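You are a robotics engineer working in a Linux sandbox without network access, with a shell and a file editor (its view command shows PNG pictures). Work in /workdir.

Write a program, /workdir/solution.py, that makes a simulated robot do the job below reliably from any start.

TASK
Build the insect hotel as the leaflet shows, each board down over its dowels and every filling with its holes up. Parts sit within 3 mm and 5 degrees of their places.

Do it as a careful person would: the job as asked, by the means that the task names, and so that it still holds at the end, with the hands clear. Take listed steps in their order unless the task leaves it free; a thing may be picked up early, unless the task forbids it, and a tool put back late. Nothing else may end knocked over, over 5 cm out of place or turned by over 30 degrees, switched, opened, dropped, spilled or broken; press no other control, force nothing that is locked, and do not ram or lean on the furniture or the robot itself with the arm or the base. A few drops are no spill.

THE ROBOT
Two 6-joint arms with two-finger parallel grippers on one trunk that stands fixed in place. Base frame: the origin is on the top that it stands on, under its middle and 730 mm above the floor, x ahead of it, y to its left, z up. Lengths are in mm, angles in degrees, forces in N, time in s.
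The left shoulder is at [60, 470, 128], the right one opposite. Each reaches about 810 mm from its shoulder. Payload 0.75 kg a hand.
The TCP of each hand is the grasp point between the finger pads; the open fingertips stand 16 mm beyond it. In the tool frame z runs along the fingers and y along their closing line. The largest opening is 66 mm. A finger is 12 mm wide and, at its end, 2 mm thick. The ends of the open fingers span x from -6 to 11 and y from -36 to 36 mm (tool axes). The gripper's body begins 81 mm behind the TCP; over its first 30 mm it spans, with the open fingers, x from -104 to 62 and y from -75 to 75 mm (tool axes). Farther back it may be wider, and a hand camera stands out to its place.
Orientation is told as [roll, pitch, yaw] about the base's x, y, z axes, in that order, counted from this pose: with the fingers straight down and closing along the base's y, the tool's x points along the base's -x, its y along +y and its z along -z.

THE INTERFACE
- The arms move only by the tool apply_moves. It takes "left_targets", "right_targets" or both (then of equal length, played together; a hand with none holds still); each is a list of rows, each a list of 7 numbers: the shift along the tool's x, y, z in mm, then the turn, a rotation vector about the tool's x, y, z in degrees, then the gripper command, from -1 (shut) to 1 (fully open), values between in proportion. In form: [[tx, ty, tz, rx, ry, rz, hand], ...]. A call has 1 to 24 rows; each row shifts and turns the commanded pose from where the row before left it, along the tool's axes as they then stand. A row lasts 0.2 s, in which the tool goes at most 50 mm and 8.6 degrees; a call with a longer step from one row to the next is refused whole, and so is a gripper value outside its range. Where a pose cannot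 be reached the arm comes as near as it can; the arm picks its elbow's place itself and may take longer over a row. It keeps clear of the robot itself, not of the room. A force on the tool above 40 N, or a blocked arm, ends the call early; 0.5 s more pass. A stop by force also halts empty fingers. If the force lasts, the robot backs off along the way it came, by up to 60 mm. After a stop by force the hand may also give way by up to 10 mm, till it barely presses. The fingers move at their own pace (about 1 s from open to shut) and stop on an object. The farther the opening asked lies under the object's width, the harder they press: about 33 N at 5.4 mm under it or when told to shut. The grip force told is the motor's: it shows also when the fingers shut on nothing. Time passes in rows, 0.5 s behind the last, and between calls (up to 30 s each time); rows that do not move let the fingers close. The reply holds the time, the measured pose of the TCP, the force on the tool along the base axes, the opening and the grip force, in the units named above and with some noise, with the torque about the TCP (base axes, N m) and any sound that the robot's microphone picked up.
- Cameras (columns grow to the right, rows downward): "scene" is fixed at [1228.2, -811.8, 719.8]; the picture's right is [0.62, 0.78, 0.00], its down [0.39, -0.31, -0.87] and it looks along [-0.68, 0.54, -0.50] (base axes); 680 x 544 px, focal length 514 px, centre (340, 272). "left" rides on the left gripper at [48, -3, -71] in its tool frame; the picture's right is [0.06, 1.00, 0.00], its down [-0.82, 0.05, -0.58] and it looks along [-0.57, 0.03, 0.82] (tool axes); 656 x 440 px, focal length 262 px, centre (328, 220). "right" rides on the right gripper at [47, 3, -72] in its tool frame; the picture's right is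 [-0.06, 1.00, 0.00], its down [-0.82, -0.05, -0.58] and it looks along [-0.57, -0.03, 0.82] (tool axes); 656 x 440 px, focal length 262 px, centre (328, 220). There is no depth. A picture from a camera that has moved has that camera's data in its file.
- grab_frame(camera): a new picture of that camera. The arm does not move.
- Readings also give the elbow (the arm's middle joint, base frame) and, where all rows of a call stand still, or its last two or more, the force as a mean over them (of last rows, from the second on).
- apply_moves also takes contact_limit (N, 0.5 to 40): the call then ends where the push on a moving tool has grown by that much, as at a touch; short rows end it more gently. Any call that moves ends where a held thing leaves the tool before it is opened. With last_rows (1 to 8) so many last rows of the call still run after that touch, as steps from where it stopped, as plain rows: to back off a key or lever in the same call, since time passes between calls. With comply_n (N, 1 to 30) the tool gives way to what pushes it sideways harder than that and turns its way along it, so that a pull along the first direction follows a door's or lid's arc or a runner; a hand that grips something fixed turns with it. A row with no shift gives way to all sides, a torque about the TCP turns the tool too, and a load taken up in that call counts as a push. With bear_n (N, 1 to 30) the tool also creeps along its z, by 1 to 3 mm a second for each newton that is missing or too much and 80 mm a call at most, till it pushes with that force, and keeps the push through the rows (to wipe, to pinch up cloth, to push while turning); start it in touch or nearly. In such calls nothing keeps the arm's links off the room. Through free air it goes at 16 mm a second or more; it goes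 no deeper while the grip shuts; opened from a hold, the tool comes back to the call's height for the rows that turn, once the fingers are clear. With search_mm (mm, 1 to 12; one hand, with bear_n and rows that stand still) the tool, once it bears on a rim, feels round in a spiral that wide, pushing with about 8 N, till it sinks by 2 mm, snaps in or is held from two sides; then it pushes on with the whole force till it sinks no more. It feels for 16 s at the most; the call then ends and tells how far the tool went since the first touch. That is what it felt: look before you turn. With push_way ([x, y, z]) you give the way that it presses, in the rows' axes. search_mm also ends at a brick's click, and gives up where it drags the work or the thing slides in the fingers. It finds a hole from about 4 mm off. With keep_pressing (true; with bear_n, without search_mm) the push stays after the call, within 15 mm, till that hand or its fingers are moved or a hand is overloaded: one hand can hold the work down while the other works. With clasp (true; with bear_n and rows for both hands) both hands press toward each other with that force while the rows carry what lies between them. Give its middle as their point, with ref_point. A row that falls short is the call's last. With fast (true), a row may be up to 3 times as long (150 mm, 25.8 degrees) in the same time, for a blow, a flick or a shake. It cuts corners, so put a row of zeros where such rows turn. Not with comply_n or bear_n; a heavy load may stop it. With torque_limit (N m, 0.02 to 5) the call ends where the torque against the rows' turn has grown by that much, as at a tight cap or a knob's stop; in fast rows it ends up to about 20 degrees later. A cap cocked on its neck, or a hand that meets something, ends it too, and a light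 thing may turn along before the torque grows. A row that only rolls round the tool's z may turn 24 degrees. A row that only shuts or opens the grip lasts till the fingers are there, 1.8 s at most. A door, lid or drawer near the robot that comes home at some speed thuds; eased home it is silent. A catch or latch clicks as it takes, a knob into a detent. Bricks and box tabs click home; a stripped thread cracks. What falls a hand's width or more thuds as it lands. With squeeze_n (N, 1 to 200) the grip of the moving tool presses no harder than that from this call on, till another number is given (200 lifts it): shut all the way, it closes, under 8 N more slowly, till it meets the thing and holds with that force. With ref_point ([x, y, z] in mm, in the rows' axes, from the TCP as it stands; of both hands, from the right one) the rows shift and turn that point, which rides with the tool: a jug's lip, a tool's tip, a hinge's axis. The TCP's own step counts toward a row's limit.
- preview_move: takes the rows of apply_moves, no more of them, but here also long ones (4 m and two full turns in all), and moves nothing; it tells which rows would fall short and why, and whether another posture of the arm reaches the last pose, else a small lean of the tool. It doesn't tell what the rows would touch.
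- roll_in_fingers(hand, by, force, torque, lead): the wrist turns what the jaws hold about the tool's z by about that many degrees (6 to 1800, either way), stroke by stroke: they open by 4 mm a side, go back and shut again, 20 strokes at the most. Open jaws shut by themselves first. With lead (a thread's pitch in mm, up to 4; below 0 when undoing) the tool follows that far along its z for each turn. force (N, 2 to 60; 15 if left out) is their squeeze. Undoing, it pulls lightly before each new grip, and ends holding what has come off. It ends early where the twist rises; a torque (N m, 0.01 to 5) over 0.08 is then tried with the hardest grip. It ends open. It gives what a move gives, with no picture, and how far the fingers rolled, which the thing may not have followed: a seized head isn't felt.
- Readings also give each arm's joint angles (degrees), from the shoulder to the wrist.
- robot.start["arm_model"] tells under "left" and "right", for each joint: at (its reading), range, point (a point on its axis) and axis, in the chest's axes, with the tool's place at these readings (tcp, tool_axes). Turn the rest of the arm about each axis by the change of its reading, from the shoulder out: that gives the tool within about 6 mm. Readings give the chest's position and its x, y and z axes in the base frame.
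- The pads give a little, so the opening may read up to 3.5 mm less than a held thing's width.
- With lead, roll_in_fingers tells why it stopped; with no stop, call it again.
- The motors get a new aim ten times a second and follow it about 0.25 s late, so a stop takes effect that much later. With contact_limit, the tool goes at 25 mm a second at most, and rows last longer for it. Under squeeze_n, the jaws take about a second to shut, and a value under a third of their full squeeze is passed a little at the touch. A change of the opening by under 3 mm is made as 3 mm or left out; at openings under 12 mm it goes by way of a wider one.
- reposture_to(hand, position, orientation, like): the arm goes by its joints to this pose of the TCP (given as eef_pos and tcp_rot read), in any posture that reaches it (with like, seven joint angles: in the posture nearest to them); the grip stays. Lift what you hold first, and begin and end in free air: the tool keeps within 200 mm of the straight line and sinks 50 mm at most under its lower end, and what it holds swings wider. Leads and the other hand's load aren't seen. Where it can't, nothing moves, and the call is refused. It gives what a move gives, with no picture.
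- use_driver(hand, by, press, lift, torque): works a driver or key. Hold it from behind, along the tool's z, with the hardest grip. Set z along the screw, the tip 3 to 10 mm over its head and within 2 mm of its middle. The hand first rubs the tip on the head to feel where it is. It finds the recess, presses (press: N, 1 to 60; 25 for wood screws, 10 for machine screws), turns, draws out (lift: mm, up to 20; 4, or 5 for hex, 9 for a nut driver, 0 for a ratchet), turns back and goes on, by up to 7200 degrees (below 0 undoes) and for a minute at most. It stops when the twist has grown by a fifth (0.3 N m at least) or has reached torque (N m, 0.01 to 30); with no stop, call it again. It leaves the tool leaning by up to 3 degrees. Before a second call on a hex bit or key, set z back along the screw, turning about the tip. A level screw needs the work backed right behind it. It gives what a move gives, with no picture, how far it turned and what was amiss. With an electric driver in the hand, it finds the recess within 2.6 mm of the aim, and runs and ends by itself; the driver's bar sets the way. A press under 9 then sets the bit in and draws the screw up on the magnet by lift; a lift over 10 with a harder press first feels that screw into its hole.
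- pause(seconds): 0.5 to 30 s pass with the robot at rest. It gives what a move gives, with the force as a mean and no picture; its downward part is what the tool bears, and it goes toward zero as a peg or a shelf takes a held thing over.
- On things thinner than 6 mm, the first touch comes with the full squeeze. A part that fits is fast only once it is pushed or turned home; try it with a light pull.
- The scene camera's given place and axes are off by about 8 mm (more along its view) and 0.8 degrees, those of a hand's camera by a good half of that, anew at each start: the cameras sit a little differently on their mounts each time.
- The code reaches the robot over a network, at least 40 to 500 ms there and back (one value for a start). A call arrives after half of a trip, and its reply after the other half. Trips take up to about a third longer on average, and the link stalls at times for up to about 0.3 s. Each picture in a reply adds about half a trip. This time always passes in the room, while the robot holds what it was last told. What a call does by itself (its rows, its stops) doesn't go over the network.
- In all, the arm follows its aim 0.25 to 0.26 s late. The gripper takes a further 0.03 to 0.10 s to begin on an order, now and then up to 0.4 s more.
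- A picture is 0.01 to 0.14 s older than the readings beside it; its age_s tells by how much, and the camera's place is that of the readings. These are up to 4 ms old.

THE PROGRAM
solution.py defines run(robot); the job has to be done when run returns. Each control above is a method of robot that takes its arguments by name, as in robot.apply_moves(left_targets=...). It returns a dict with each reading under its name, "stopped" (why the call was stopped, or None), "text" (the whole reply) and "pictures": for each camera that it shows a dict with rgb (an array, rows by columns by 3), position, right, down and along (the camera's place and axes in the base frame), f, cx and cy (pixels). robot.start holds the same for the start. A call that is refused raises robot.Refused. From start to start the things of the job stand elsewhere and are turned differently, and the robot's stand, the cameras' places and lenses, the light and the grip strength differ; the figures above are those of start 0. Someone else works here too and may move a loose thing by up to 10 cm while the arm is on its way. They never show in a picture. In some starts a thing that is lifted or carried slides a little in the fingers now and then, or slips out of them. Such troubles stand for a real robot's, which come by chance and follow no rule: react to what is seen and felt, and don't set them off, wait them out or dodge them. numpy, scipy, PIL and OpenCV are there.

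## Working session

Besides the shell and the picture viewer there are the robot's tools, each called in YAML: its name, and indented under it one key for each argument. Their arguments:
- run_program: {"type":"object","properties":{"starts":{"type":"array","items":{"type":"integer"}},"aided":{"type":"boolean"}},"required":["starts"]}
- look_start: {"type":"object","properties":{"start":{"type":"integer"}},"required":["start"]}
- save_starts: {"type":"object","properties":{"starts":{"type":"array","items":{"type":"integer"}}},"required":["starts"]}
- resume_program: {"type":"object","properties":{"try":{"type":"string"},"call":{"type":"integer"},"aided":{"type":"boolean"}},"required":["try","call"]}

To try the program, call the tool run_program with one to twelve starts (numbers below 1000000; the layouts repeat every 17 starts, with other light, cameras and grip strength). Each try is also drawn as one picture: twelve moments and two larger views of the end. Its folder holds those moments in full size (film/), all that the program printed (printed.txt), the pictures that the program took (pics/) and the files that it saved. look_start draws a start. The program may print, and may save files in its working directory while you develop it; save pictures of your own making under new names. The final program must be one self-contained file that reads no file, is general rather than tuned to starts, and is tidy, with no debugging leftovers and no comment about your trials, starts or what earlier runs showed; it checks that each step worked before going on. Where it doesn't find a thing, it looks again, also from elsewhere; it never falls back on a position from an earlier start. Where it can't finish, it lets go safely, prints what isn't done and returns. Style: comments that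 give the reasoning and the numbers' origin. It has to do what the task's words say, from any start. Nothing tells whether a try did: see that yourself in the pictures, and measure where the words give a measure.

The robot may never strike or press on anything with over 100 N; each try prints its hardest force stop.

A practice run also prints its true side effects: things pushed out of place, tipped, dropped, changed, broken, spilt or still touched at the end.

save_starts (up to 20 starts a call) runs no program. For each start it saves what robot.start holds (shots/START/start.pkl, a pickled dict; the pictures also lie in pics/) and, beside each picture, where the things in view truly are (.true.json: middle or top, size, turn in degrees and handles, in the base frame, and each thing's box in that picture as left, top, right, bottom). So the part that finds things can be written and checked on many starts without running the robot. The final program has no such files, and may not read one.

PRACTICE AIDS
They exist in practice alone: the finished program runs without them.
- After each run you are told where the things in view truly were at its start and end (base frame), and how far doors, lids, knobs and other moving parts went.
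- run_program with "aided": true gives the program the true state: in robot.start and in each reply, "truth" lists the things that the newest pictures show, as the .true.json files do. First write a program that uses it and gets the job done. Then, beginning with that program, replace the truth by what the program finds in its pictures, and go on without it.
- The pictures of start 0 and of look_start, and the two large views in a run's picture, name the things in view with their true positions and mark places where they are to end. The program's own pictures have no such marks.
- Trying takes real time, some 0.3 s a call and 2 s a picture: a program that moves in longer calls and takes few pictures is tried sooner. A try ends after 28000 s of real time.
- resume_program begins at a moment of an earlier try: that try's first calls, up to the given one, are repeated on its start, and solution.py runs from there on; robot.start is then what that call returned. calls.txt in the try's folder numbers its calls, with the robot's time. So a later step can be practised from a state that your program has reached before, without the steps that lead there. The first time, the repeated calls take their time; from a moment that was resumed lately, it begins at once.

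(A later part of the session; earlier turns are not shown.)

```bash
cd /workdir; cat src/40_find.py
```

```text
# ---------------------------------------------------------------------------------------------
# Finding things anywhere: the pictures are laid flat at the height of a thing's top, where that
# top has its true outline and the same place in all of them.
# ---------------------------------------------------------------------------------------------

class Plan:
    """A square patch of the bench as a grid; columns run along x and rows along y."""

    def __init__(self, centre, span, cell):
        self.cell, self.corner = cell, np.array(centre[:2], float) - span
        steps = np.arange(0, 2 * span, cell)
        self.xy = np.dstack(np.meshgrid(steps, steps)) + self.corner

    def tints(self, view, z):
        uv, depth = view.project(np.dstack([self.xy, np.full(self.xy.shape[:2], z)]))
        return tint(sample(view.rgb, uv)) - np.float32(view.balance), view.shows(uv, depth)

    def cells(self, xy):
        return (np.asarray(xy)[..., :2] - self.corner) / self.cell


def colour_cast(view, centre):
    """The commonest colour around the work, nearest to that of wood, is the bench's."""
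    tints, seen = Plan(centre, 350, 4).tints(view, 0)
    tints, mode = tints[seen], PAINT['bench']
    for width in [0.12] * 4 + [0.04] * 8:
        weights = np.exp(-0.5 * (norm(tints[:, :2] - mode[:2], axis=1) / width)**2) + 1e-12
        mode = np.average(tints, 0, weights)
    return mode - PAINT['bench']


def evidence(plan, views, stance, ground):
    """Maps of how surely each cell has the colour of this top, and an edge of it facing each of 16 ways."""
    paint, z, inside, edges, count = stance.tint, ground + stance.height, 0, 0, 0.5
    # A flat top is lit better than what lies beside it; the other tops are darker than the bench.
    light = 20 if stance.kind not in ROUND or paint[2] > PAINT['bench'][2] else -10
    ways = circle(1, 16).astype(np.float32)
    for view in views:
        tints, seen = plan.tints(view, z)
        seen = cv2.erode(seen.astype(np.uint8), np.ones((3, 3))).astype(np.float32)
        distance = unlike(cv2.GaussianBlur(tints, (0, 0), 0.7), paint)
        field = cv2.GaussianBlur(light * tints[..., 2] - np.minimum(distance, 4), (0, 0), 0.8)
        slope = np.dstack([cv2.Sobel(field, cv2.CV_32F, *d) for d in ((1, 0), (0, 1))]) / -8
        size = norm(slope, axis=2, keepdims=True) + 1e-6
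        edges = edges + seen[..., None] * np.minimum(size / 0.3, 1) * np.maximum(slope @ ways.T / size, 0)**6
        inside = inside + seen * np.exp(-0.5 * (distance / 1.5)**2)
        count = count + seen
    return inside / count, np.moveaxis(edges / count[..., None], 2, 0).copy()


def spot(plan, maps, stance, most):
    """The best matches of a stance's outline in the maps: (score, x, y, yaw)."""
    pad = int(norm(stance.outline, axis=1).max() / plan.cell) + 2
    inside, edges = np.pad(maps[0], pad), np.pad(maps[1], ((0, 0), (pad, pad), (pad, pad)))
    n = len(plan.xy)

    def read(image, point):
        column, row = np.round(point[:2] / plan.cell).astype(int) + pad
        return image[row:row + n, column:column + n]

    corners = np.c_[stance.outline, np.zeros(len(stance.outline))]
    sides = list(zip(corners, np.roll(corners, -1, 0)))
    best, best_yaw = np.zeros((n, n)), np.zeros((n, n))
    for yaw in np.arange(0, stance.period, 100 / pad):
        R, rim, fill = rot('z', yaw), 0, 0
        for a, b in sides:
            # All sides weigh alike, so that a board's short ends tell its length.
            marks = strokes(R @ a, R @ b, max(norm(b - a) / 6, 5))
            facing = edges[round((bearing(marks[0][1]) - 90) / 22.5) % 16]
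            rim = rim + sum(read(facing, p) for p, _ in marks) / len(marks)
            fill = fill + read(inside, R @ (0.35 * a + 0.35 * b)) + read(inside, R @ (0.45 * a + 0.1 * b))
        score = rim * fill / (2 * len(sides)**2)
        best_yaw[score > best] = yaw
        best = np.maximum(best, score)
    peaks = np.argwhere((best == cv2.dilate(best, np.ones((7, 7)))) & (best > 0.04))
    found = [(best[r, c], *plan.xy[r, c], best_yaw[r, c]) for r, c in peaks]
    return sorted(found, reverse=True)[:most]


def stamped(plan, votes, outline, yaws):
    """The poses, best first, at which an outline has the most votes inside and the fewest around it."""
    outline = np.pad(outline, ((0, 0), (0, 1)))
    middle, found = outline.mean(0), []
    half = int(norm(outline - middle, axis=1).max() / plan.cell) + 5
    for yaw in yaws:
        R, stamp = rot('z', yaw), np.zeros((2 * half + 1,) * 2, np.uint8)
        cv2.fillPoly(stamp, [(((outline - middle) @ R.T)[:, :2] / plan.cell + half).round().astype(np.int32)], 1)
        score = cv2.filter2D(votes, -1, 2.0 * stamp - cv2.dilate(stamp, np.ones((9, 9))), borderType=cv2.BORDER_CONSTANT)
        row, column = np.unravel_index(score.argmax(), score.shape)
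        found.append((score.max(), flat(*plan.xy[row, column] - (R @ middle)[:2], yaw)))
    peaks = [f for i, f in enumerate(found) if f[0] >= max(found[i - 1][0], found[(i + 1) % len(found)][0])]
    return [T for _, T in sorted(peaks, key=lambda f: -f[0])]


def find_base(view, centre):
    """The back board in a single picture whose camera may be some degrees off."""
    plan = Plan(centre, 330, 5)
    tints, seen = plan.tints(view, THICK)
    # Seen at a slant its gloss makes it paler, but it stays redder and darker than the bench.
    brown = (unlike(tints, PAINT['bench'] + [0.17, 0.03, 0]) < 1.5) & (tints[..., 2] < PAINT['bench'][2] - 0.04)
    fits = [Fit(Thing(BARE, T), [view], [], (30, 30, 30, 4, 4, 8), (14, 10, 6, 4, 2.5, 2))
            for T in stamped(plan, np.where(seen, 2.0 * brown - 1, -0.2), BASE_OUTLINE, range(0, 360, 6))[:5]]
    return max(fits, key=lambda fit: fit.share * min(fit.count, 300))


def mat_votes(plan, views):
    """For each cell, from -1 where it shows the bench to 1 where it shows a blue-grey mat."""
    blue = bench = 0
    for view in views:
        tints, seen = plan.tints(view, MAT)
        blue = blue + (seen & (unlike(tints, 'mat') < 2.2) & (tints[..., 2] < PAINT['bench'][2]))
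        bench = bench + (seen & (unlike(tints, 'bench') < 1.5))
    return (2 * blue - bench) / np.maximum(2 * blue + bench, 1)


def spot_mats(views, centre):
    """Roughly where the two mats lie, from the robot's right to its left."""
    plan = Plan(centre, 560, 5)
    share = np.maximum(mat_votes(plan, views), 0)
    for view in views:
        # The boards hide much of their mat, so the green of the roof boards counts for it too.
        tints, seen = plan.tints(view, 40)
        share += 3 / len(views) * (seen & (unlike(tints, 'green') < 2.2))
    share = cv2.GaussianBlur(share, (0, 0), 20)
    share[norm(plan.xy - centre[:2], axis=2) > 450] = 0
    places = []
    for _ in range(2):
        places.append(np.r_[plan.xy[np.unravel_index(share.argmax(), share.shape)], 0])
        share[norm(plan.xy - places[-1][:2], axis=2) < 350] = -1
    return sorted(places, key=lambda p: p[1])


def find_mat(views, centre, outline):
    plan = Plan(centre, 300, 4)
    mat = Thing(Shape([prism(outline, 0, MAT, 'mat', step=8)]),
                stamped(plan, mat_votes(plan, views), outline, range(0, 180, 3))[0], 'mat')
    fit = Fit(mat, views, [], (6, 6, 0.1, 0.01, 0.01, 3), (10, 6, 4))
    mat.T = fit.T
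    return mat if fit.share > 0.15 else None


def fit_fingers(picture, mount, gap):
    """How the camera truly sits on the tool, from the outline of the fingers."""
    high = pose(1000 * Z)
    view, fingers = View(picture, high @ mount), Thing(finger_edges(gap), high)
    points, _, across, change = view.marks(fingers, [])
    light = cv2.GaussianBlur(tint(view.rgb)[..., 2], (0, 0), 2.5)
    slope = np.dstack([cv2.Sobel(light, cv2.CV_32F, *d) for d in ((1, 0), (0, 1))])
    sideways = np.arange(-10, 10.1, 0.8)
    shifts = np.stack(np.meshgrid(sideways, sideways, np.arange(-20, 21, 2)), -1).reshape(-1, 3) @ mount[:3, :3].T
    uv = view.project(place(high, points) + shifts[:, None])[0]
    score = np.clip((sample(slope, uv) * across).sum(2) * np.sign(change[:, 2]), -0.15, 0.15).mean(1)
    fingers.T = shifted(high, shifts[score.argmax()])
    fit = Fit(fingers, [view], [], (5, 5, 5, 0.4, 0.4, 0.4), (6, 4, 2.5), prior=high)
    fit.T = inv(view.T) @ fit.T
    return fit


def whitener(info, shift, angle):
    """Scales a twist to units of its error, given a fit's information and what the model leaves out."""
    covariance = inv(info + 1e-4 * np.eye(6)) + np.diag(np.repeat([shift, angle], 3)**2)
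    return inv(np.linalg.cholesky(covariance))


def calibrate(arms, sightings, hotel):
    """Sets the arms' joint offsets and camera mounts so that all sightings of the hotel agree.

    A sighting is (arm, joint readings, the hotel's pose in the camera's frame, information).
    Returns the hotel's pose.
    """
    scales = [whitener(info, 0.5, 0.12) for *_, info in sightings]
    finger_scales = [whitener(arm.fingers.info, 0.1, 0.02) for arm in arms]

    def unpack(x):
        for arm, part in zip(arms, x[3:].reshape(-1, 12)):
            arm.offsets, arm.mount = part[:6], nudged(MOUNT[arm.side], part[6:])
        return flat(*x[:3])

    def misfits(x):
        T = unpack(x)
        rows = [scale @ offset(seen, inv(arm.pose_at(q) @ arm.mount) @ T)
                for (arm, q, seen, _), scale in zip(sightings, scales)]
        rows += [scale @ offset(arm.fingers.T, inv(arm.mount)) for arm, scale in zip(arms, finger_scales)]
        # The readings are some degrees off, the mounts some millimetres and tenths of a degree.
        return np.r_[np.ravel(rows), (x[3:].reshape(-1, 12) / ([2] * 6 + [2.6, 2.6, 5] + [0.35] * 3)).ravel()]

    x = np.r_[hotel[:2, 3], bearing(hotel[:, 0]),
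              np.ravel([np.r_[arm.offsets, offset(MOUNT[arm.side], arm.mount)] for arm in arms])]
    best = least_squares(misfits, x, loss='soft_l1', f_scale=2, max_nfev=25).x
    if abs(best[3:].reshape(-1, 12)[:, :6]).max() > 12:
        unpack(x)
        raise Trouble('the views of the back board do not agree')
    return unpack(best)


def overlap(a, b):
    """How far two things reach into each other."""
    def core(thing):
        solid = thing.shape.solids[0]
        return place(thing.T, np.concatenate([solid.centre + k * (solid.edges[::3, 0] - solid.centre) for k in (0.5, 1)]))
    if norm(a.T[:2, 3] - b.T[:2, 3]) > a.shape.extent + b.shape.extent:
        return -100.0
    return max(depth_in([a], core(b)).max(), depth_in([b], core(a)).max())


def leeway(T, shift, lean, yaw):
    """How far a thing at rest may be off, told in its own axes, whichever way up it is."""
    return np.r_[abs(T[:3, :3].T)**2 @ (shift, shift, 0.75 * shift), abs(T[:3, :3].T)**2 @ (lean, lean, yaw)]


def hole_worth(thing, views, others):
    """How well a part's holes show where they should. From afar they are easily missed, so one outweighs three."""
    dark = np.concatenate([view.holes(thing, others) for view in views])
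    return 13 * dark.sum() - 3 * len(dark)


class Reading:
    """One explanation of what stands at a place, judged in each picture by its edges and its holes."""

    def __init__(self, kind, T, views, others):
        self.thing = thing = Thing(SHAPES[kind], T, kind)
        lean = 1.5 if kind in BOARDS else 5
        thing.T = Fit(thing, views, others, leeway(T, 4, lean, 4), (5, 3, 2)).T
        # The cameras' places are a little off, each in its own way.
        fits = [Fit(thing, [view], others, (1, 1, 1, 0.3, 0.3, 0.3), (3, 2)) for view in views]
        found = np.concatenate([fit.found for fit in fits])
        self.count = sum(fit.count for fit in fits)
        self.share = len(found) / max(self.count, 1)
        self.holes = hole_worth(thing, views, others)
        self.worth = 2 * len(found) - self.count + self.holes
        # Boards of a kind differ in nothing but their length, so both ends have to show.
        self.whole = all((found[:, 0] * end > 0.45 * SIZES[kind][0]).sum() > 3 for end in (1, -1)) or kind not in BOARDS
        foot = place(thing.T, thing.shape.solids[0].points)[:, 2].min()
        self.good = self.share > 0.6 and self.count > 25 and self.whole and -11 < foot < MAT + 10


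def righted(reading, views, others):
    """The same reading turned over, if the holes then tell clearly better."""
    thing = reading.thing
    if reading.share < 0.35 or not len(thing.shape.holes):
        return reading
    options = [Reading(thing.kind, thing.T @ flip, views, others) for flip in flips(thing.kind) if reading.holes < 60]
    options = [option for option in options if option.holes > reading.holes + 4 and option.share > reading.share - 0.2]
    return max(options, key=lambda option: option.worth + option.holes, default=reading)


def readings(stance, T, views, others):
    """The best explanation by a stance: any way round, and if need be leaning, as on a mat's edge."""
    options = [Reading(stance.kind, T @ stance.rests[0], views, others)]
    if stance.upright and stance.kind not in BOARDS and 0.3 < options[0].share < 0.85:
        options += [Reading(stance.kind, twisted(T, np.r_[0, 0, 0, T[:3, :2] @ way], place(T, stance.height * Z)), views, others)
                    for way in circle(14, 4)]
    return righted(max(options, key=lambda reading: reading.worth), views, others)


def survey(views, wanted, known, centre, span, stances=STANCES):
    """Finds up to wanted[kind] parts of each kind that are not among the known things."""
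    plan, maps, guesses = Plan(centre, span, 2), {}, []
    mats = [thing for thing in known if thing.kind == 'mat']
    solid = [thing for thing in known if thing.kind != 'mat']
    for stance in stances:
        for ground in (0, MAT) if wanted.get(stance.kind) else ():
            key = tuple(stance.tint), ground + stance.height
            if key not in maps:
                maps[key] = evidence(plan, views, stance, ground)
            for score, x, y, yaw in spot(plan, maps[key], stance, 24):
                on_mat = depth_in(mats, [(x, y, MAT / 2)])[0] > 0 or depth_in(mats, place(
                    flat(x, y, yaw), np.c_[stance.outline, [MAT / 2] * len(stance.outline)])).mean() > 0
                if not mats or on_mat == (ground > 0):
                    T = flat(x, y, yaw, ground)
                    guesses.append((score, stance, T, Thing(SHAPES[stance.kind], T @ stance.rests[0])))
    guesses = [g for g in sorted(guesses, key=lambda g: -g[0]) if all(overlap(g[3], thing) < 6 for thing in solid)]
    found, patience = [], 30
    while guesses and patience:
        # The best guess competes with those that would take its place.
        first = guesses[0]
        rivals = [g for g in guesses if g[0] > 0.5 * first[0] and overlap(g[3], first[3]) > 4][:5]
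        guesses = [g for g in guesses[1:] if all(g is not rival for rival in rivals)]
        options = [readings(stance, T, views, found + known) for _, stance, T, _ in rivals]
        options = [r for r in options if r.good and all(overlap(r.thing, other) < 2.5 for other in found + solid)]
        if options:
            # Where the pictures leave it open, a part is taken to stand upright.
            reading = max(options, key=lambda r: r.worth + 0.15 * r.count * r.thing.T[2, 2])
            found.append(reading.thing)
            guesses = [g for g in guesses if overlap(g[3], reading.thing) < 4]
        patience -= not options
        if all(sum(thing.kind == kind for thing in found) >= n for kind, n in wanted.items()):
            break
    return found


def find_leaflet(views, guess, span, swing):
    """The pose, so near to a guess, at which the leaflet's outline has white inside and wood outside; and its score."""
    rims = []
    for way, depth in ((LEAN, 300), (-X, 190)):
        rims += [(y * Y + h * way, way * np.sign(1 - 2 * bool(h))) for y in np.linspace(-190, 190, 8) for h in (0, depth)]
        rims += [(y * Y + h * way, -np.sign(y) * Y) for y in (-210, 210) for h in np.arange(20, depth, 45)]
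    points, inward = np.swapaxes(rims, 0, 1)
    maps = []
    for view in views:
        tints = cv2.GaussianBlur(tint(view.rgb), (0, 0), 1) - view.balance
        white = (unlike(tints, 'card') < 2.2) & (tints[..., 2] > PAINT['bench'][2] - 0.15)
        maps.append([cv2.GaussianBlur(np.float32(mask), (0, 0), 1.2) for mask in (white, unlike(tints, 'bench') < 1.5)])
    T = guess
    for reach, cell, angle, step, gap in ((span, 12, swing, 3, 15), (15, 3, 3, 1, 6 + span / 50)):
        spots, found = np.pad(Plan(T[:2, 3], reach, cell).xy.reshape(-1, 1, 2), ((0, 0), (0, 0), (0, 1))), []
        for yaw in bearing(T[:, 0]) + np.arange(-angle, angle + 0.1, step):
            # Where the pictures tell nothing, the guess holds.
            score = -(norm(spots[:, 0] - guess[:3, 3], axis=1) + 3 * abs(wrap(yaw - bearing(guess[:, 0])))) * 5 / span
            for view, (white, wood) in zip(views, maps):
                (inner, depth), (outer, _) = (view.project(spots + place(flat(0, 0, yaw), points + k * inward)) for k in (gap, -gap))
                votes = sample(white, inner) * sample(wood, outer) - 0.5 * sample(wood, inner)
                score = score + (votes * view.shows(inner, depth)).sum(1)
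            found.append((score.max(), flat(*spots[score.argmax(), 0, :2], yaw)))
        score, T = max(found, key=lambda f: f[0])
    return T, score


def scan(thing, views, others, spread, wide, doubt):
    """The best few of many poses around a thing's own, each drawn to the edges next to it.

    To be quick, the marks are taken to move in proportion to the twist.
    """
    reach, rows = 40, []
    for view in views:
        points, uv, across, change = view.marks(thing, others, doubt > 0)
        if len(points):
            rows.append((Fit.misses(thing.T, view, points, uv, across)[1], *view.edges(uv, across, change, reach, doubt)))
    if not rows:
        return []
    slopes, places, score = map(np.concatenate, zip(*rows))
    marks, random, pull = np.arange(len(slopes)), np.random.default_rng(0), np.diag(0.6**2 / np.square(spread))
    twists = random.normal(size=(200, 6)) * np.geomspace(0.5, wide, 200)[:, None] * spread
    for radius in (8, 8, 4, 4, 2, 2, 1):
        near = np.arange(-2 * radius, 2 * radius + 1)
        windows = np.lib.stride_tricks.sliding_window_view(np.pad(score, ((0, 0), (2 * radius,) * 2)), len(near), 1)
        windows = windows * np.exp(-0.125 * (near / radius)**2)
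        moves = twists @ slopes.T
        at = np.clip(2 * (moves + reach), 0, 4 * reach).round().astype(int)
        found = credit(windows.max(2)[marks, at])
        miss = places[marks, np.clip(at + near[windows.argmax(2)[marks, at]], 0, 4 * reach)] - moves
        weights = found / (1 + (2 * miss / radius)**2)
        info = np.einsum('kn,nij->kij', weights, slopes[:, :, None] * slopes[:, None], optimize=True) + pull
        twists += np.linalg.solve(info, ((weights * miss) @ slopes - twists @ pull)[..., None])[..., 0]
    worth, best = weights.sum(1) - surprise(twists, spread), []
    while len(best) < 2 and np.isfinite(worth.max()):
        best.append(twists[worth.argmax()])
        worth[abs((twists - best[-1]) @ slopes.T).max(1) < 4] = -np.inf
    return [nudged(thing.T, twist) for twist in best]


def surprise(twists, spread):
    """How many marks it takes to believe that a thing has moved so."""
    return 1.5 * np.log(1 + np.square(twists / np.array(spread)).sum(-1))


def refit(thing, views, others, spread, wide=3, doubt=0.0):
    """Fits a thing near to where it is expected, without being caught by the first edges that it meets."""
    others = [o for o in others if o is not thing]
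    fits = [Fit(Thing(thing.shape, T), views, others, spread, (4, 2.5, 2), doubt=doubt)
            for T in [thing.T, *scan(thing, views, others, spread, wide, doubt)]]
    return max(fits, key=lambda fit: fit.worth - surprise(offset(thing.T, fit.T), spread))


def hunt(thing, view, others):
    """Fits a large thing that may have been pushed some way across the bench."""
    others = [o for o in others if o is not thing]
    tints = cv2.GaussianBlur(tint(view.rgb), (0, 0), 2)
    shifts = np.pad(Plan((0, 0), 130, 5).xy.reshape(-1, 1, 2), ((0, 0), (0, 0), (0, 1)))
    found = []
    for yaw in range(-60, 61, 4):
        T = twisted(thing.T, np.r_[0, 0, 0, 0, 0, yaw], place(thing.T, thing.shape.solids[0].centre))
        points, _, across, change = (part[::3] for part in view.marks(Thing(thing.shape, T), []))
        uv, depth = view.project(place(T, points) + shifts)
        if len(points):
            step = ((sample(tints, uv + 3 * across) - sample(tints, uv - 3 * across)) * unit(change)).sum(2)
            score = (np.clip(step, -0.15, 0.15) * view.shows(uv, depth)).sum(1)
            found.append((score.max(), shifted(T, shifts[score.argmax(), 0])))
    guesses = [thing.T] + [T for _, T in sorted(found, key=lambda f: -f[0])[:4]]
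    fits = [Fit(Thing(thing.shape, T), [view], others, (8, 8, 3, 0.7, 0.7, 4), (10, 6, 3, 2)) for T in guesses]
    return max(fits, key=lambda fit: fit.share * min(fit.count, 150))
```

```bash
cd /workdir; cat src/45_sift.py src/50_move.py
```

```text
# ---------------------------------------------------------------------------------------------
# Finding a part that has fallen and may lean any way: many poses are tried at random against
# what the known things leave unexplained in the pictures, and the best ones are bred on.
# ---------------------------------------------------------------------------------------------

class Clues:
    """Maps of a view: how far the nearest unexplained edge of each direction is, and what the known things hide."""

    WAYS = 12

    def __init__(self, view, known):
        self.view = view
        h, w = view.hidden.shape
        depth, colour = view.cast(known, np.mgrid[:h:4, :w:4][::-1].reshape(2, -1).T + 1.5)
        cells = np.arange(h)[:, None] // 4 * math.ceil(w / 4) + np.arange(w) // 4
        self.depth, self.expected = np.float32(depth[cells]), np.float32(colour[cells])
        self.depth[view.hidden > 0] = 0
        self.depth[[0, -1]] = self.depth[:, [0, -1]] = 0
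        light = 100 * np.log(cv2.GaussianBlur(view.rgb, (0, 0), 1) + 10)
        dx, dy = (cv2.Sobel(light, cv2.CV_32F, *d) for d in ((1, 0), (0, 1)))
        # The thresholds are steps of about 4 and 7 % in any colour.
        rows, columns = np.nonzero(cv2.Canny(np.int16(10 * dx), np.int16(10 * dy), 100, 170, L2gradient=True))
        slope = (dx + 1j * dy)[rows, columns]
        ways = np.angle((slope**2).sum(1)) / (2 * np.pi) * self.WAYS
        marks = [view.marks(thing, [other for other in known if other is not thing], True) for thing in known]
        uv, across = (np.concatenate([mark[k] for mark in marks]) for k in (1, 2))
        self.far = np.empty((self.WAYS, h, w), np.float32)
        for k, far in enumerate(self.far):
            blank = np.ones((h, w), np.uint8)
            blank[tuple(np.compress(abs(wrap(ways - k, self.WAYS)) < 1, [rows, columns], 1))] = 0
            far[:] = cv2.distanceTransform(blank, cv2.DIST_L2, 3)
            old = np.zeros((h, w), np.uint8)
            for point, normal in zip(*(a[abs(wrap(bearing(across.T) - 15 * k, 180)) < 15] for a in (uv, across))):
                cv2.line(old, *(np.int32(point + side * normal[::-1] * [1, -1]) for side in (-4, 4)), 1, 5)
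            # An edge that a known thing explains counts as neither for nor against.
            far[old > 0] = -1
        self.tints = tint(cv2.blur(view.rgb, (3, 3))) - np.float32(view.balance)

    def paint(self, solid):
        """Sets the map of how much better the colours of this solid explain each pixel than those expected."""
        own = np.min([unlike(self.tints, paint) for paint in np.unique(solid.tints, axis=0)], 0)
        self.colour = np.clip(unlike(self.tints, self.expected) - 1.2, 0, 1) * np.clip(2.5 - own, 0, 1) - np.clip(own - 2, 0, 1)

    def judge(self, R, t, edges, inner, slack):
        """The sum of the evidence for many poses of a solid, given as points of its edges and its inside."""
        back = inv(self.view.T).astype(np.float32)
        R, t = back[:3, :3] @ R, place(back, t).astype(np.float32)
        x, y, z = np.moveaxis(R @ np.r_[edges[:, 0], inner].T + t[..., None], 1, 0)
        z, (h, w), n = np.maximum(z, 1), self.depth.shape, len(edges)
        x, y = x / z, y / z
        at = (np.clip(self.view.f * y + self.view.c[1] + 0.5, 0, h - 1).astype(np.int32) * w
              + np.clip(self.view.f * x + self.view.c[0] + 0.5, 0, w - 1).astype(np.int32))
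        free = self.depth.take(at) > z - 3
        eye = -(t[:, None] @ R)[:, 0]
        first, second = (eye @ edges[:, k].T > (edges[:, 0] * edges[:, k]).sum(1) for k in (2, 3))
        shown = free[:, :n] & ((first ^ second) | first & ((edges[:, 2] * edges[:, 3]).sum(1) < 0.6))
        dx, dy, dz = np.moveaxis(R @ edges[:, 1].T, 1, 0)
        way = np.arctan2(x[:, :n] * dz - dx, dy - y[:, :n] * dz) * (self.WAYS / np.pi) + 2 * self.WAYS + 0.5
        far = self.far.take(way.astype(np.int32) % self.WAYS * (h * w) + at[:, :n])
        rim = np.where(far < 0, 0.2, np.maximum(1 - 1.5 * far / slack, -0.5))
        return (rim * shown).sum(1) / n + 0.4 * (self.colour.take(at[:, n:]) * free[:, n:]).mean(1)


def sift(clues, kind, known, centre, span):
    """A few poses near the centre that the clues speak for, best first."""
    solid, random = SHAPES[kind].solids[0], np.random.default_rng(0)
    edges = np.float32(solid.edges - np.outer([1, 0, 0, 0], solid.centre))
    corners = solid.points - solid.centre
    for clue in clues:
        clue.paint(solid)

    def scores(R, t, marks, slack):
        some = edges[random.permutation(len(edges))[:marks] if kind in ROUND else np.linspace(0, len(edges) - 1, marks, dtype=int)]
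        inner, R = np.float32(0.75 * some[::marks // 8, 0]), np.float32(R)
        total = np.concatenate([sum(clue.judge(R[k:k + 5000], t[k:k + 5000], some, inner, slack) for clue in clues)
                                for k in range(0, len(R), 5000)])
        # It rests on something no higher than the hotel.
        low = (R[:, 2] @ corners.T).min(1) + t[:, 2]
        return total - 0.1 * np.maximum(np.maximum(-6 - low, low - 85), 0)

    t = np.array(grid(*(np.arange(-span, span, 8) + c for c in centre[:2]), 0))
    t = np.concatenate([t + z * Z for z in range(6, 120, 8)])
    # Its middle has to show its colour, or to be hidden.
    point = np.zeros((1, 4, 3), np.float32)
    hull = sum(clue.judge(np.float32([np.eye(3)] * len(t)), t, point, point[0, :1], 1) for clue in clues)
    weights = np.exp(np.clip(4 * hull, -9, 3)) * (depth_in(known, t) < 0)
    t = t[random.choice(len(t), 150000, p=weights / weights.sum())]
    R = Rotation.random(len(t), random).as_matrix()
    worth = scores(R, t, 32, 14)
    for keep, slack in zip(np.geomspace(6000, 100, 12).astype(int), np.geomspace(14, 3, 12)):
        best = np.argsort(-worth)[:keep]
        R, t = np.repeat(R[best], 8, 0), np.repeat(t[best], 8, 0)
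        # Of each pose's eight offspring the first stays as it is.
        steps = 0.45 * slack * random.normal(size=(len(t), 6)) * (random.random(len(t)) * (np.arange(len(t)) % 8 > 0))[:, None]
        R, t = R @ turn(steps[:, 3:] * 2 * [1.6, 1, 1]), t + steps[:, :3]
        worth = scores(R, t, 48, slack).reshape(-1, 8)
        best = 8 * np.arange(len(worth)) + worth.argmax(1)
        R, t, worth = R[best], t[best], worth.max(1)
    found = []
    for k in np.argsort(-worth):
        T = pose(t[k] - R[k] @ solid.centre, R[k])
        if all(KDTree(place(other, solid.points)).query(place(T, solid.points))[0].max() > 8 for other in found):
            found.append(T)
    return found[:5]


def rummage(views, kind, known, centre):
    """A part of this kind near the centre, in any pose, or None. What only looks a little like it is set aside."""
    decoys = []
    for _ in range(2):
        clues = [Clues(view, known + decoys) for view in views]
        options = [Reading(kind, T, views, known) for T in sift(clues, kind, known + decoys, centre, 160)]
        for reading in sorted(options, key=lambda reading: -reading.worth):
            if reading.share > 0.7 and reading.count > 40 and reading.whole and all(overlap(reading.thing, o) < 4 for o in known):
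                return righted(reading, views, known).thing
        decoys.append(options[0].thing)
    return None


# ---------------------------------------------------------------------------------------------
# Moving an arm
# ---------------------------------------------------------------------------------------------

# Friction lets each joint trail its command by about this many degrees, whichever way it turns.
PLAY = np.array([0.22, 1.25, 0.55, 0.35, 0.45, 0.3])
# How stiff the joints are, in N mm a degree.
STIFFNESS = np.array([750, 3200, 3000, 200, 600, 200])
# The gripper's body as the task describes it, and the post in the middle of the robot.
OUTLINE = rectangle(166, 150) - [21, 0]
BODY = np.array([(*p, z) for a, b in zip(OUTLINE, np.roll(OUTLINE, 1, 0)) for p, _ in strokes(a, b, 9) for z in (-81, -111)]
                + grid(np.linspace(-104, 62, 9), np.linspace(-75, 75, 9), -81))
CORNERS = np.array(grid((-104, 62), (-75, 75), -81) + grid((-1.4, 8.3), (0,), 16.7))
POST = Thing(Shape([prism(circle(52, 8), 0, 110, 'finger'), prism(circle(25, 8), 0, 900, 'finger', step=300)]), np.eye(4))


def finger_cloud():
    """Points all over a finger: its blade tapers from the carriage to the tip."""
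    tip, root = np.array(FINGER_HULLS[0])[[0, 1, 3, 2]], np.array(FINGER_HULLS[0])[[4, 5, 7, 6]]
    rings = [tip + k * (root - tip) for k in (0, 0.08, 0.17, 0.28, 0.4, 0.55, 0.7, 0.85, 1)]
    carriage = [(x, y, z) for x in (-24, 0, 23) for y in (5, 20, 34) for z in (-50, -68)] + [(23, 28, -40)]
    return np.concatenate(rings + [(r + np.roll(r, 1, 0)) / 2 for r in rings] + [carriage])


FINGER = finger_cloud()


def hand_points(gap):
    return np.concatenate([BODY, *both_fingers(FINGER, gap)])


class Arm:
    """One arm, moved in true coordinates: its readings are corrected by what its camera saw."""

    def __init__(self, robot, side):
        self.robot, self.side = robot, side
        self.offsets = np.zeros(6)          # true joint angles minus read ones
        self.mount = MOUNT[side].copy()     # true place of the camera on the tool
        self.fingers = None                 # the fit of the fingers that this place rests on
        self.balance = np.zeros(3)          # this camera's colour cast
        self.way = np.zeros(6)              # the way in which each joint turned last
        self.gap = WIDE                     # commanded opening
        self.held = None                    # the thing in the fingers, posed in the tool's frame
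        self.read(robot.start)
        self.aim = self.q.copy()            # commanded joint angles
        self.told_mount = inv(self.T) @ camera_pose(robot.start['pictures'][side])

    def read(self, reply):
        # The pose is told ten times as finely as the joint angles, so they are derived from it.
        R = rot('ZYX', reply[self.side + '_tcp_rot'][::-1]) @ DOWN
        self.q = joints(self.side, pose(reply[self.side + '_eef_pos'], R))
        self.opening = reply[self.side + '_opening']
        self.force = np.array(reply[self.side + '_ft_force'])

    # --- What the arm can do ---

    def pose_at(self, q):
        return limb(self.side, q + self.offsets)[2]

    def joints_for(self, T):
        return joints(self.side, T) - self.offsets

    @property
    def T(self):
        return self.pose_at(self.q)

    def heading(self, point):
        return bearing(np.asarray(point)[:2] - SHOULDER[self.side][:2])

    def strain(self, T, slack=0):
        """How awkward one or many tool poses are; infinite beyond a joint's range or under the bench top."""
        q = self.joints_for(T)
        low = (T[..., 2, :3] @ CORNERS.T).min(-1) + T[..., 2, 3]
        fine = ((LOWEST - slack < q) & (q < HIGHEST + slack)).all(-1) & (low > 1 - 2 * slack) & (outreach(q) > 110 - 4 * slack)
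        stretched = np.maximum(LOWEST + 14 - q, 0)[..., [2, 4]].sum(-1)
        return np.where(fine, stretched + 0.04 * abs(q[..., [3, 5]]).sum(-1), np.inf)

    def reaches(self, T, slack=0):
        return np.isfinite(self.strain(T, slack))

    def clearance(self, q, things, gap=None, load=False):
        """The least distance of hand, links and, if asked, the held thing from the things and the bench."""
        elbow, wrist, T = limb(self.side, q + self.offsets)
        points = hand_points(self.gap or self.opening if gap is None else gap)
        if load and self.held:
            points = np.r_[points, place(self.held.T, self.held.shape.edges[::3, 0])]
        points = place(T, points)
        # The links as balls. The upper arm runs straight up to its crank, 60 mm behind the elbow.
        crank = SHOULDER[self.side] + 300 * rot('ZY', (q + self.offsets)[:2])[:, 2]
        balls = np.concatenate([np.linspace(SHOULDER[self.side], crank, 12)[3:], np.linspace(elbow, wrist, 8),
                                np.linspace(wrist, T[:3, 3], 5)[1:2]])
        radii = np.array([28] * 7 + [45, 50, 58, 45] + [35] * 5 + [42, 42])
        return min(points[:, 2].min(), -depth_in(things, points).max(), (-depth_in(things, balls, 90) - radii).min())

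    # --- Moves ---

    def send(self, aims, **options):
        """Commands these joint angles one after the other."""
        rows, here = [], limb(self.side, self.aim)[2]
        for aim in aims:
            size = twist_to(here, limb(self.side, aim)[2])
            # A row may go 50 mm and 8.6 degrees.
            parts = int(max(norm(size[:3]) / 44, norm(size[3:]) / 7.5, abs(aim - self.aim).max() / 9)) + 1
            for q in np.linspace(self.aim, aim, parts + 1)[1:]:
                there = limb(self.side, q)[2]
                rows.append([*map(float, offset(here, there)), float(2 * self.gap / WIDE - 1)])
                here = there
            self.aim = np.array(aim)
        for first in range(0, len(rows), 24):
            try:
                reply = self.robot.apply_moves(**{self.side + '_targets': rows[first:first + 24]}, **options)
                self.read(reply)
                stopped = reply['stopped'] or ('out of reach' if 'out of reach' in reply['text'] else None)
            except self.robot.Refused as refusal:
                stopped = f'refused: {refusal}'
            if stopped:
                self.way, self.aim = np.zeros(6), self.q.copy()
                raise Trouble(f'the {self.side} arm stopped: {stopped}')

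    def follow(self, path, rest=1, tie=1.0, push=None):
        """Leads the joints along a path, commanding each ahead by its play and by what a push needs.

        Rows are relative, so in free air this share of the miss at the end is taken to be the command's.
        """
        aims, last = [], self.q
        for q in path:
            self.way = np.where(abs(q - last) > 0.02, np.sign(q - last), self.way)
            if not aims and tie and abs(last + PLAY * self.way - self.aim).max() > 0.1:
                aims.append(last + PLAY * self.way)
            aims.append(q + PLAY * self.way + (0 if push is None else self.bend(q, push)))
            last = q
        self.send(aims + aims[-1:] * rest)
        self.aim = self.aim + tie * (self.q + PLAY * self.way - self.aim)

    def levers(self, q):
        """How far each joint moves the fingertips, in mm a degree."""
        return np.array([place(self.pose_at(q + 0.1 * e), TIP) - place(self.pose_at(q), TIP) for e in np.eye(6)]) / 0.1

    def bend(self, q, force):
        """How far the joints give way when the tool pushes with this force."""
        return np.degrees(self.levers(q)) @ force / STIFFNESS

    def veer(self, shift):
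        """A joint step for a small shift sideways. It spares shoulder and elbow, whose play would lift the hand."""
        return np.linalg.pinv(self.levers(self.q)[:, :2].T * [1, 0, 0, 1, 1, 0]) @ shift[:2]

    def line(self, A, B, step):
        twist = twist_to(A, B)
        n = int(max(norm(twist[:3]) / step, norm(twist[3:]) / (step / 5))) + 1
        return [self.joints_for(twisted(A, twist * (i + 1) / n)) for i in range(n)]

    def swing(self, a, b):
        twist = twist_to(self.pose_at(a), self.pose_at(b))
        n = int(max(norm(twist[:3]) / 36, norm(twist[3:]) / 6.3, abs(b - a).max() / 8)) + 1
        return list(np.linspace(a, b, n + 1)[1:])

    def slide(self, T, step=12.0, **options):
        """Goes straight to a pose."""
        if not self.reaches(T, 8):
            raise Trouble(f'the {self.side} arm does not reach')
        self.follow(self.line(self.T, T, step), **options)

    def ascent(self, T, height, way=Z):
        """Joint angles for lifting the tool; where the reach ends, the whole arm turns up about its shoulder."""
        path = [self.joints_for(T)]
        for step in np.outer(np.linspace(0, height, int(height / 15) + 2)[1:], way):
            if self.reaches(shifted(T, step), 4):
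                path.append(self.joints_for(shifted(T, step)))
            else:
                short = T[2, 3] + step[2] - self.pose_at(path[-1])[2, 3]
                path.append(path[-1] - np.eye(6)[1] * np.degrees(short / norm((T[:3, 3] - SHOULDER[self.side])[:2])))
        return path[1:]

    def above(self, T, height, way=Z):
        return self.pose_at(self.ascent(T, height, way)[-1])

    def rise(self, height, way=Z):
        self.follow(self.ascent(self.T, height, way))

    def raised(self, q, angle):
        """The whole arm turned up about its shoulder, but with the wrist kept away from the waist's axis."""
        up = q - angle * np.eye(6)[1]
        out = max(min(outreach(q), 150) - outreach(up), 0) * rot('Z', q[0] + self.offsets[0]) @ X
        return np.clip(np.r_[self.joints_for(shifted(self.pose_at(up), out))[:3], q[3:]], LOWEST - 8, HIGHEST + 8)

    def travel(self, T, things, rest=2):
        """Swings to a pose, with the arm raised on the way by as much as it takes to stay clear; else by a detour."""
        a, b, random = self.q, self.joints_for(T), np.random.default_rng(0)
        margin = min(25, self.clearance(a, things, load=True) - 1, self.clearance(b, things, load=True) - 1)
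        ways = [[]] + [[self.raised(a, lift), self.raised(b, lift)] for lift in (4, 8, 14, 22, 32, 45, 60)]
        detours = np.clip(a + random.random((60, 6)) * (b - a) + random.normal((0, -10, -10, 0, 0, 0), 15, (60, 6)), LOWEST, HIGHEST)
        room, best = -np.inf, None
        for n, stops in enumerate(ways + [[q] for q in detours if outreach(q) > 130]):
            if room >= (margin if n < len(ways) else min(margin, 8)):
                break
            path = [q for u, v in itertools.pairwise([a, *stops, b]) for q in self.swing(u, v)]
            least = min(self.clearance(q, things, load=True) for q in path)
            if least > room:
                room, best = least, path
        if room < min(margin, 3) - 3:
            raise Trouble(f'no clear way for the {self.side} arm')
        self.follow(best, rest)

    def settle(self, T, within, tries):
        """Comes to rest exactly at a pose, with every joint's play taken up for going on downward.

        As on a machine tool, each try backs off and comes in alike, so the last miss can be taken off.
        A small miss is as much chance as bias, and only half of it is.
        """
        goal = self.joints_for(T)
        going = self.joints_for(shifted(T, -10 * Z)) - goal
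        way = np.where(abs(going) > 0.05, np.sign(going), np.where(self.way == 0, 1, self.way))
        back = way * (0.15 + 0.35 * PLAY)
        for attempt in range(tries):
            if self.miss(T) < within and (self.way == way).all():
                break
            self.follow([goal - back, goal - back, goal - back / 2, goal], rest=2, tie=0.5 if attempt else 0.8)

    def miss(self, T):
        """How far the held thing's foot, or else the fingertips, are from where T puts them; height counts less."""
        points = place(self.held.T, self.held.shape.foot) if self.held else TIP[None]
        return norm((place(self.T, points) - place(T, points)) * [1, 1, 0.25], axis=1).max()

    def sink(self, depth, firmness=0):
        """Goes straight down from a settled pose for as long as the tool follows; tells whether it got there."""
        start, lead, force = self.T, self.aim - self.q, self.force[2]
        for down in np.linspace(0, depth, math.ceil(depth / 4) + 1)[1:]:
            aim = self.joints_for(shifted(start, -down * Z)) + lead
            self.send([(self.aim + aim) / 2, aim, aim])
            # In free air the height scatters by 1 mm and the force by 1.5 N; a board swings in the fingers at 8 N.
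            if max(self.T[2, 3] - (start[2, 3] - down), self.force[2] - force) > 4.5 + firmness:
                return False
        return True

    def relax(self):
        """Takes the strain out of the arm, so that it does not spring when it lets go."""
        self.send([self.q])
        self.way = np.zeros(6)

    def grip(self, gap, **options):
        self.gap = gap
        self.send([self.aim], **options)

    # --- Pictures ---

    def snap(self):
        """A picture, and the joint readings that go with it."""
        picture = self.robot.grab_frame(camera=self.side)['pictures'][self.side]
        self.q = joints(self.side, camera_pose(picture) @ inv(self.told_mount))
        return picture, self.q, self.opening

    def view(self, picture, q, opening):
        T = self.pose_at(q)
        view = View(picture, T @ self.mount, self.balance)
        for hull in FINGER_HULLS:
            for points in both_fingers(hull, opening):
                view.hide(place(T, points))
        return view

    def look(self):
        return self.view(*self.snap())

    def vantage(self, target, distance, things, swing=0, tilt=0, spin=0):
        """The pose nearest to the wish from which the target shows just above the fingertips."""
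        wishes = itertools.product((0, 8, 16, 24, 32, 40), (1, 0.6, 0.2), (1, 1.25, 1.6, 2))
        for more, part, times in sorted(wishes, key=lambda w: w[0] + 30 * (1 - w[1]) + 60 * (w[2] - 1)):
            R = rot('ZYZ', (self.heading(target) + part * swing, 180 - tilt - more, spin))
            T = pose(target - R @ place(self.mount, times * distance * unit((0, -0.25, 1))), R)
            if self.reaches(T, -4) and self.clearance(self.joints_for(T), things, load=True) > 25:
                return T
        return None
```

```bash
cd /workdir; cat src/55_plan.py
```

```text
# ---------------------------------------------------------------------------------------------
# Planning. The arms reach the whole bench only with the hand leaning outward, so a part may have to
# be put down and taken anew on its way, and the hotel is drawn towards the arm that works on it.
# ---------------------------------------------------------------------------------------------

def let_go_height(kind):
    """The fingers have no room in a cell, so a filling is let go when it is at least this far in."""
    return 0 if kind in BOARDS else 28 if kind == 'log' else 22


class Grips:
    """The ways to pinch a kind of part: tool poses T in its frame, with widths, depths and costs.

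    Those that can put it into the hotel have a family; within one they differ only by the part's symmetry.
    """

    def __init__(self, kind):
        size, rows, families = SIZES[kind], [], {}
        frames = [rot('Z', yaw) for yaw in range(0, 360, 15 if kind in ROUND else 90)]
        for R in frames + ([] if kind in ROUND else [rot('X', 90), rot('X', -90)]):
            length, width, height = size if kind in ROUND else abs(size @ R).round(1)
            if width > WIDE - 1.5:
                continue
            middle = pose(size[2] / 2 * Z, R)
            for tilt, x in itertools.product(range(-180, 180, 10), (0, 20 - length / 2, length / 2 - 20)[:1 + 2 * (length > 100)]):
                way = rot('Y', -tilt) @ -Z
                inside = 0.5 / max(abs(way[0]) / (length + 2 * x * np.sign(way[0])), abs(way[2]) / height)
                # On a board that lies flat, the fingertips go nearly down to the ground.
                for depth in {min(depth, inside + 3 * abs(way).max()**4) for depth in (14, 27)}:
                    tip = x * X - way * (inside - depth)
                    if kind in ROUND:
                        tip[0] = 3 * way[0]     # past the axis, or the fingers would squeeze it out
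                    rows.append((middle @ tool(tip, 0, tilt), width, depth, 10 + 0.4 * norm(tip), -1))
            if R[2, 2] > 0.5 and (kind not in BOARDS or width == THICK):
                for tilt, x, depth, cost in self.pinches(kind, length):
                    tip = np.array([x + (kind in ROUND) * tilt / 15, 0, height / 2 - depth])
                    family = families.setdefault((width, tilt, cost), len(families))
                    rows.append((middle @ tool(tip, 0, tilt), width, depth, 0.3 * abs(tilt - 20) + cost, family))
        self.T, self.width, self.depth, self.cost, self.family = map(np.array, zip(*rows))

    @staticmethod
    def pinches(kind, length):
        """How to pinch a part's top: with what tilt, how far from its middle, how deep, and at what cost."""
        for tilt in range(0, 46, 5):
            if kind in BOARDS:
                # So near to its end that the camera sees that end down to its foot.
                near = min(min(34, 40 - tilt / 3) - length / 2, 0)
                yield from [(tilt, near, 15, 0), (tilt, near - 10, 15, 8), (tilt, near - 4, 9, 12)]
            else:
                yield from [(tilt, 0, 10, 0)] + [(tilt, -12, 10, 14)] * bool(kind not in ROUND and length > 30)


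GRIPS = {kind: Grips(kind) for kind in SIZES}
# At the end of its reach the hand may come at a part a little askew: the closing fingers square it.
SKEWS = np.array([0, 5, -5, 10, -10, 15, -15, 21, -21])
SKEWED = np.array([twisted(np.eye(4), np.r_[0, 0, 0, skew, 0, 0], TIP) for skew in SKEWS])


def open_for(width):
    """The boards stand close together; the leaflet's thin card is known least well."""
    return min(WIDE, width + (11 if width == THICK else 16 if width > THICK else 40))


def way_out(T):
    """The direction, as near to straight up as may be, in which fingers at this pose slide off what is between them."""
    way = Z - 2 * abs(T[2, 1]) * T[:3, 2]
    return unit(way - (way @ T[:3, 1]) * T[:3, 1])


def put_strain(arm, kind, T, slack=0):
    """The strain of lowering a part into the hotel, for the tool poses at which it would sit."""
    return np.maximum(*(arm.strain(shifted(T, lift * Z), slack) for lift in (let_go_height(kind), 70)))


def rest_costs(arm, rest, hold):
    """The cost of putting a part down, for poses of the part and of the tool. The more upright it is, the better."""
    return 2 * arm.strain(shifted(hold, 5 * Z), -3) + 30 * (1 - rest[..., 2, 2])


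@functools.cache
def fitting_grips(n):
    """The grips with which the hand has room among the earlier parts when it puts in the nth."""
    (kind, goal), grips = GOALS[n], GRIPS[GOALS[n][0]]
    earlier = [Thing(hotel_shape([Thing(SHAPES[kind], T) for kind, T in GOALS[:n]]), np.eye(4))]
    hands = shifted(goal, let_go_height(kind) * Z) @ grips.T
    return [g for g in np.flatnonzero(grips.family >= 0)
            if depth_in(earlier, place(hands[g], hand_points(grips.width[g] + 10))).max() < -2]


def put_costs(arm, n, hotel, things):
    """The cost of putting in the nth part by each grip, with the hotel at this pose among these things."""
    (kind, goal), fit = GOALS[n], fitting_grips(n)
    hands, costs = hotel @ goal @ GRIPS[kind].T, np.full(len(GRIPS[kind].T), np.inf)
    costs[fit] = put_strain(arm, kind, hands[fit])
    tall = [thing for thing in things if thing.kind not in SIZES and thing.kind != 'mat']
    for g in np.flatnonzero(np.isfinite(costs)):
        room = arm.clearance(arm.joints_for(shifted(hands[g], let_go_height(kind) * Z)), tall, WIDE)
        costs[g] += np.inf if room < 8 else max(20 - room, 0)
    return costs


# An arm takes a part by a grip, with a skew, and puts it at T: in the hotel if this is its last move.
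Move = namedtuple('Move', 'arm part cost grip skew T last')


class Planner:
    """Finds a part's way to its goal, by way of some resting poses if need be."""

    def __init__(self, arm, part, goal, at_goal, rests, things, jitter):
        self.arm, self.part, self.goal, self.rests, self.things = arm, part, goal, rests, things
        self.grips = grips = GRIPS[part.kind]
        self.costs = grips.cost + jitter(len(grips.cost))
        self.twins = np.where(grips.family[:, None] == grips.family, at_goal, np.inf).argmin(1)
        at_rest = np.full((len(rests), len(grips.T)), np.inf)
        for costs, rest in zip(at_rest, rests):
            level = (abs(grips.T[:, :3, 1] @ rest[2, :3]) < 0.1) & (grips.T[:, :3, 2] @ rest[2, :3] < 0.1)
            costs[level] = rest_costs(arm, rest, rest @ grips.T[level]) + self.costs[level]
        at_rest += jitter(len(at_rest))[:, None]
        # Working back from the goal: the cost of going on from each resting pose and grip, with so many moves to come.
        self.onward = [np.where(grips.family[self.twins] == grips.family, at_goal[self.twins], np.inf)[None]]
        for _ in range(3):
            self.onward.append(at_rest + (at_rest + self.onward[-1].min(0, initial=np.inf)).min(1)[:, None])
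        self.known = {}

    def room(self, T, g):
        return self.arm.clearance(self.arm.joints_for(T), self.things, open_for(self.grips.width[g]))

    def leads_on(self, rest, g, moves):
        if not np.isfinite(self.onward[moves][rest, g]) or self.room(self.rests[rest] @ self.grips.T[g], g) < 2:
            return False
        if (rest, moves) not in self.known:
            self.known[rest, moves] = self.cheapest(self.rests[rest], moves - 1)
        return self.known[rest, moves] is not None

    def cheapest(self, T, moves):
        """The best move from this pose after which so many more are needed, or None."""
        grips, best, part = self.grips, None, Thing(self.part.shape, T)
        picks = (T @ grips.T)[:, None] @ SKEWED
        # Fingers that close at a slant have to lever the part off the bench.
        totals = (self.arm.strain(picks) + 1.5 * abs(SKEWS) + 40 * abs(picks[..., 2, 1]) + 1000 * moves
                  + (self.costs + self.onward[moves].min(0, initial=np.inf))[:, None])
        # Askew, one finger reaches less deep than the other.
        totals[np.outer(grips.width / 2, np.tan(np.radians(abs(SKEWS)))) > grips.depth[:, None] - 5] = np.inf
        # A few points of the hand weed out most grips that have no room.
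        g, k = np.nonzero(np.isfinite(totals))
        few = np.reshape([both_fingers(FINGER[::13], open_for(width)) for width in grips.width[g]], (len(g), 2 * len(FINGER[::13]), 3))
        few = few @ np.swapaxes(picks[g, k, :3, :3], 1, 2) + picks[g, k, None, :3, 3]
        totals[g, k] += np.where(depth_in(self.things + [part], few.reshape(-1, 3), 1).reshape(few.shape[:2]).max(1) > 0, np.inf, 0)
        for g, k in zip(*np.unravel_index(np.argsort(totals, None)[:500], totals.shape)):
            limit = best.cost if best else np.inf
            if totals[g, k] >= limit:
                break
            fingers = place(picks[g, k], np.concatenate(both_fingers(FINGER, open_for(grips.width[g]))))
            if depth_in([part], fingers).max() > -min(2, (WIDE - grips.width[g]) / 3):
                continue
            room = self.room(picks[g, k], g)
            for out in (12, 28, 50) if room > 1.2 else ():
                room = min(room, self.room(self.arm.above(picks[g, k], out, way_out(T @ grips.T[g])), g))
            cost = totals[g, k] + 5 * max(6 - room, 0)
            if room > 1.2 and cost < limit:
                if moves == 0:
                    best = Move(self.arm, self.part, cost, g, k, self.goal @ grips.T[self.twins[g]] @ inv(grips.T[g]), True)
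                for rest in np.argsort(self.onward[moves][:, g])[:12] if moves else ():
                    if self.leads_on(rest, g, moves):
                        best = Move(self.arm, self.part, cost, g, k, self.rests[rest], False)
                        break
        return best

    def first_move(self):
        return next(filter(None, (self.cheapest(self.part.T, moves) for moves in range(4))), None)


class Floor:
    """The bench from above: how far each point is from the things and from the bench's edge."""

    def __init__(self, centre, bench, things, overhang):
        self.plan = Plan(centre, 640, 5)
        taken = np.zeros(self.plan.xy.shape[:2], np.uint8)
        for thing in things:
            for solid in thing.shape.solids:
                self.paint(taken, place(thing.T, solid.points))
        for shoulder in SHOULDER.values():
            self.paint(taken, circle(110, 16, shoulder[:2]))
        top = self.paint(np.zeros_like(taken), bench)
        self.room = np.minimum(self.distance(1 - taken), self.distance(top) - self.distance(1 - top) + overhang)

    def paint(self, image, points):
        return cv2.fillConvexPoly(image, cv2.convexHull(self.plan.cells(points).round().astype(np.int32)), 1)

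    def distance(self, mask):
        return self.plan.cell * cv2.distanceTransform(mask, cv2.DIST_L2, 5) - self.plan.cell / 2

    def routes(self, T, outline, turning):
        """The poses to which an outline at T can be dragged, the cost of getting there, and each one's forerunner.

        The floor's centre is the point that it turns about. The grid has steps of 10 mm, which cost 10,
        and of 7.5 degrees, whose cost is given.
        """
        centre, steps, yaws = self.plan.corner + 640, np.arange(-36, 37), np.arange(48) * 7.5
        rim = np.array([p for a, b in zip(outline, np.roll(outline, 1, 0)) for p, _ in strokes(a, b, 10)] + list(outline))
        turned = np.array([twisted(T, np.r_[0, 0, 0, 0, 0, yaw], np.r_[centre, 0]) for yaw in yaws])
        room = np.full((48, 73, 73), np.inf)
        for layer, P in zip(room, turned):
            for column, row in self.plan.cells(place(P, np.c_[rim, 0 * rim[:, 0]])).round().astype(int):
                np.minimum(layer, self.room[row - 72:row + 73:2, column - 72:column + 73:2], out=layer)
        free = np.pad(room[:, 1:-1, 1:-1] >= min(5, room[0, 36, 36]), ((0, 0), (1, 1), (1, 1)))
        number, nodes = np.cumsum(free).reshape(free.shape) - 1, np.argwhere(free)
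        toll, links = 1 + (np.maximum(25 - room[free], 0) / 6)**2, []
        for step in itertools.product((-1, 0, 1), repeat=3):
            other = tuple(((nodes + step) % free.shape).T)
            here = np.flatnonzero(free[other])
            links.append((norm(np.multiply(step, (turning, 10, 10))) * toll[number[other][here]], here, number[other][here]))
        lengths, sources, ends = map(np.concatenate, zip(*links))
        cost, before = dijkstra(csr_matrix((lengths, (sources, ends)), (len(nodes),) * 2),
                                indices=number[0, 36, 36], return_predecessors=True)
        poses = turned[nodes[:, 0]]
        poses[:, :2, 3] += 10 * steps[nodes[:, :0:-1]]
        return poses, cost + 10 * toll, before


def hotel_handles(built):
    """Where the hotel can be held for dragging, as (tool pose, width, cost): by two dowels or by a wall."""
    handles = []
    for a, b in itertools.permutations(bare_dowels(built), 2):
        if norm(a - b) < 51:
            for tilt in range(0, 56, 5):
                tip = np.r_[(a + b) / 2 + tilt / 30 * unit(b - a)[::-1] * [1, -1], THICK + 2 + tilt / 12]
                handles.append((tool(tip, bearing(b - a) - 90, tilt), norm(a - b) + 6))
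    for part in built[:len(WALLS)]:
        length, _, height = SIZES[part.kind]
        for x, heading, tilt in itertools.product((-0.28, 0, 0.28) if length > 100 else (0,), (0, 180), range(0, 46, 5)):
            handles.append((part.T @ tool(np.array([x * length, 0, height - 15]), heading, tilt), THICK))
    hotel = [Thing(hotel_shape(built), np.eye(4))]
    return [(T, width, 0.1 * norm(T[:2, 3] - MIDDLE[:2]) - 10 * T[2, 2] + 500 * (width != THICK)) for T, width in handles
            if depth_in(hotel, place(T, hand_points(open_for(width)))).max() < -1.6]


def leaflet_handles():
    """The card is pinched by its faces, at its top edge."""
    return [(pose(R=rot('Y', -30)) @ tool(np.array([-1.5, y, 277]), heading, tilt), 3.0, 0.2 * abs(y) + 0.2 * abs(tilt))
            for y in range(-180, 181, 30) for heading in (90, -90) for tilt in range(-30, 46, 15)]
```

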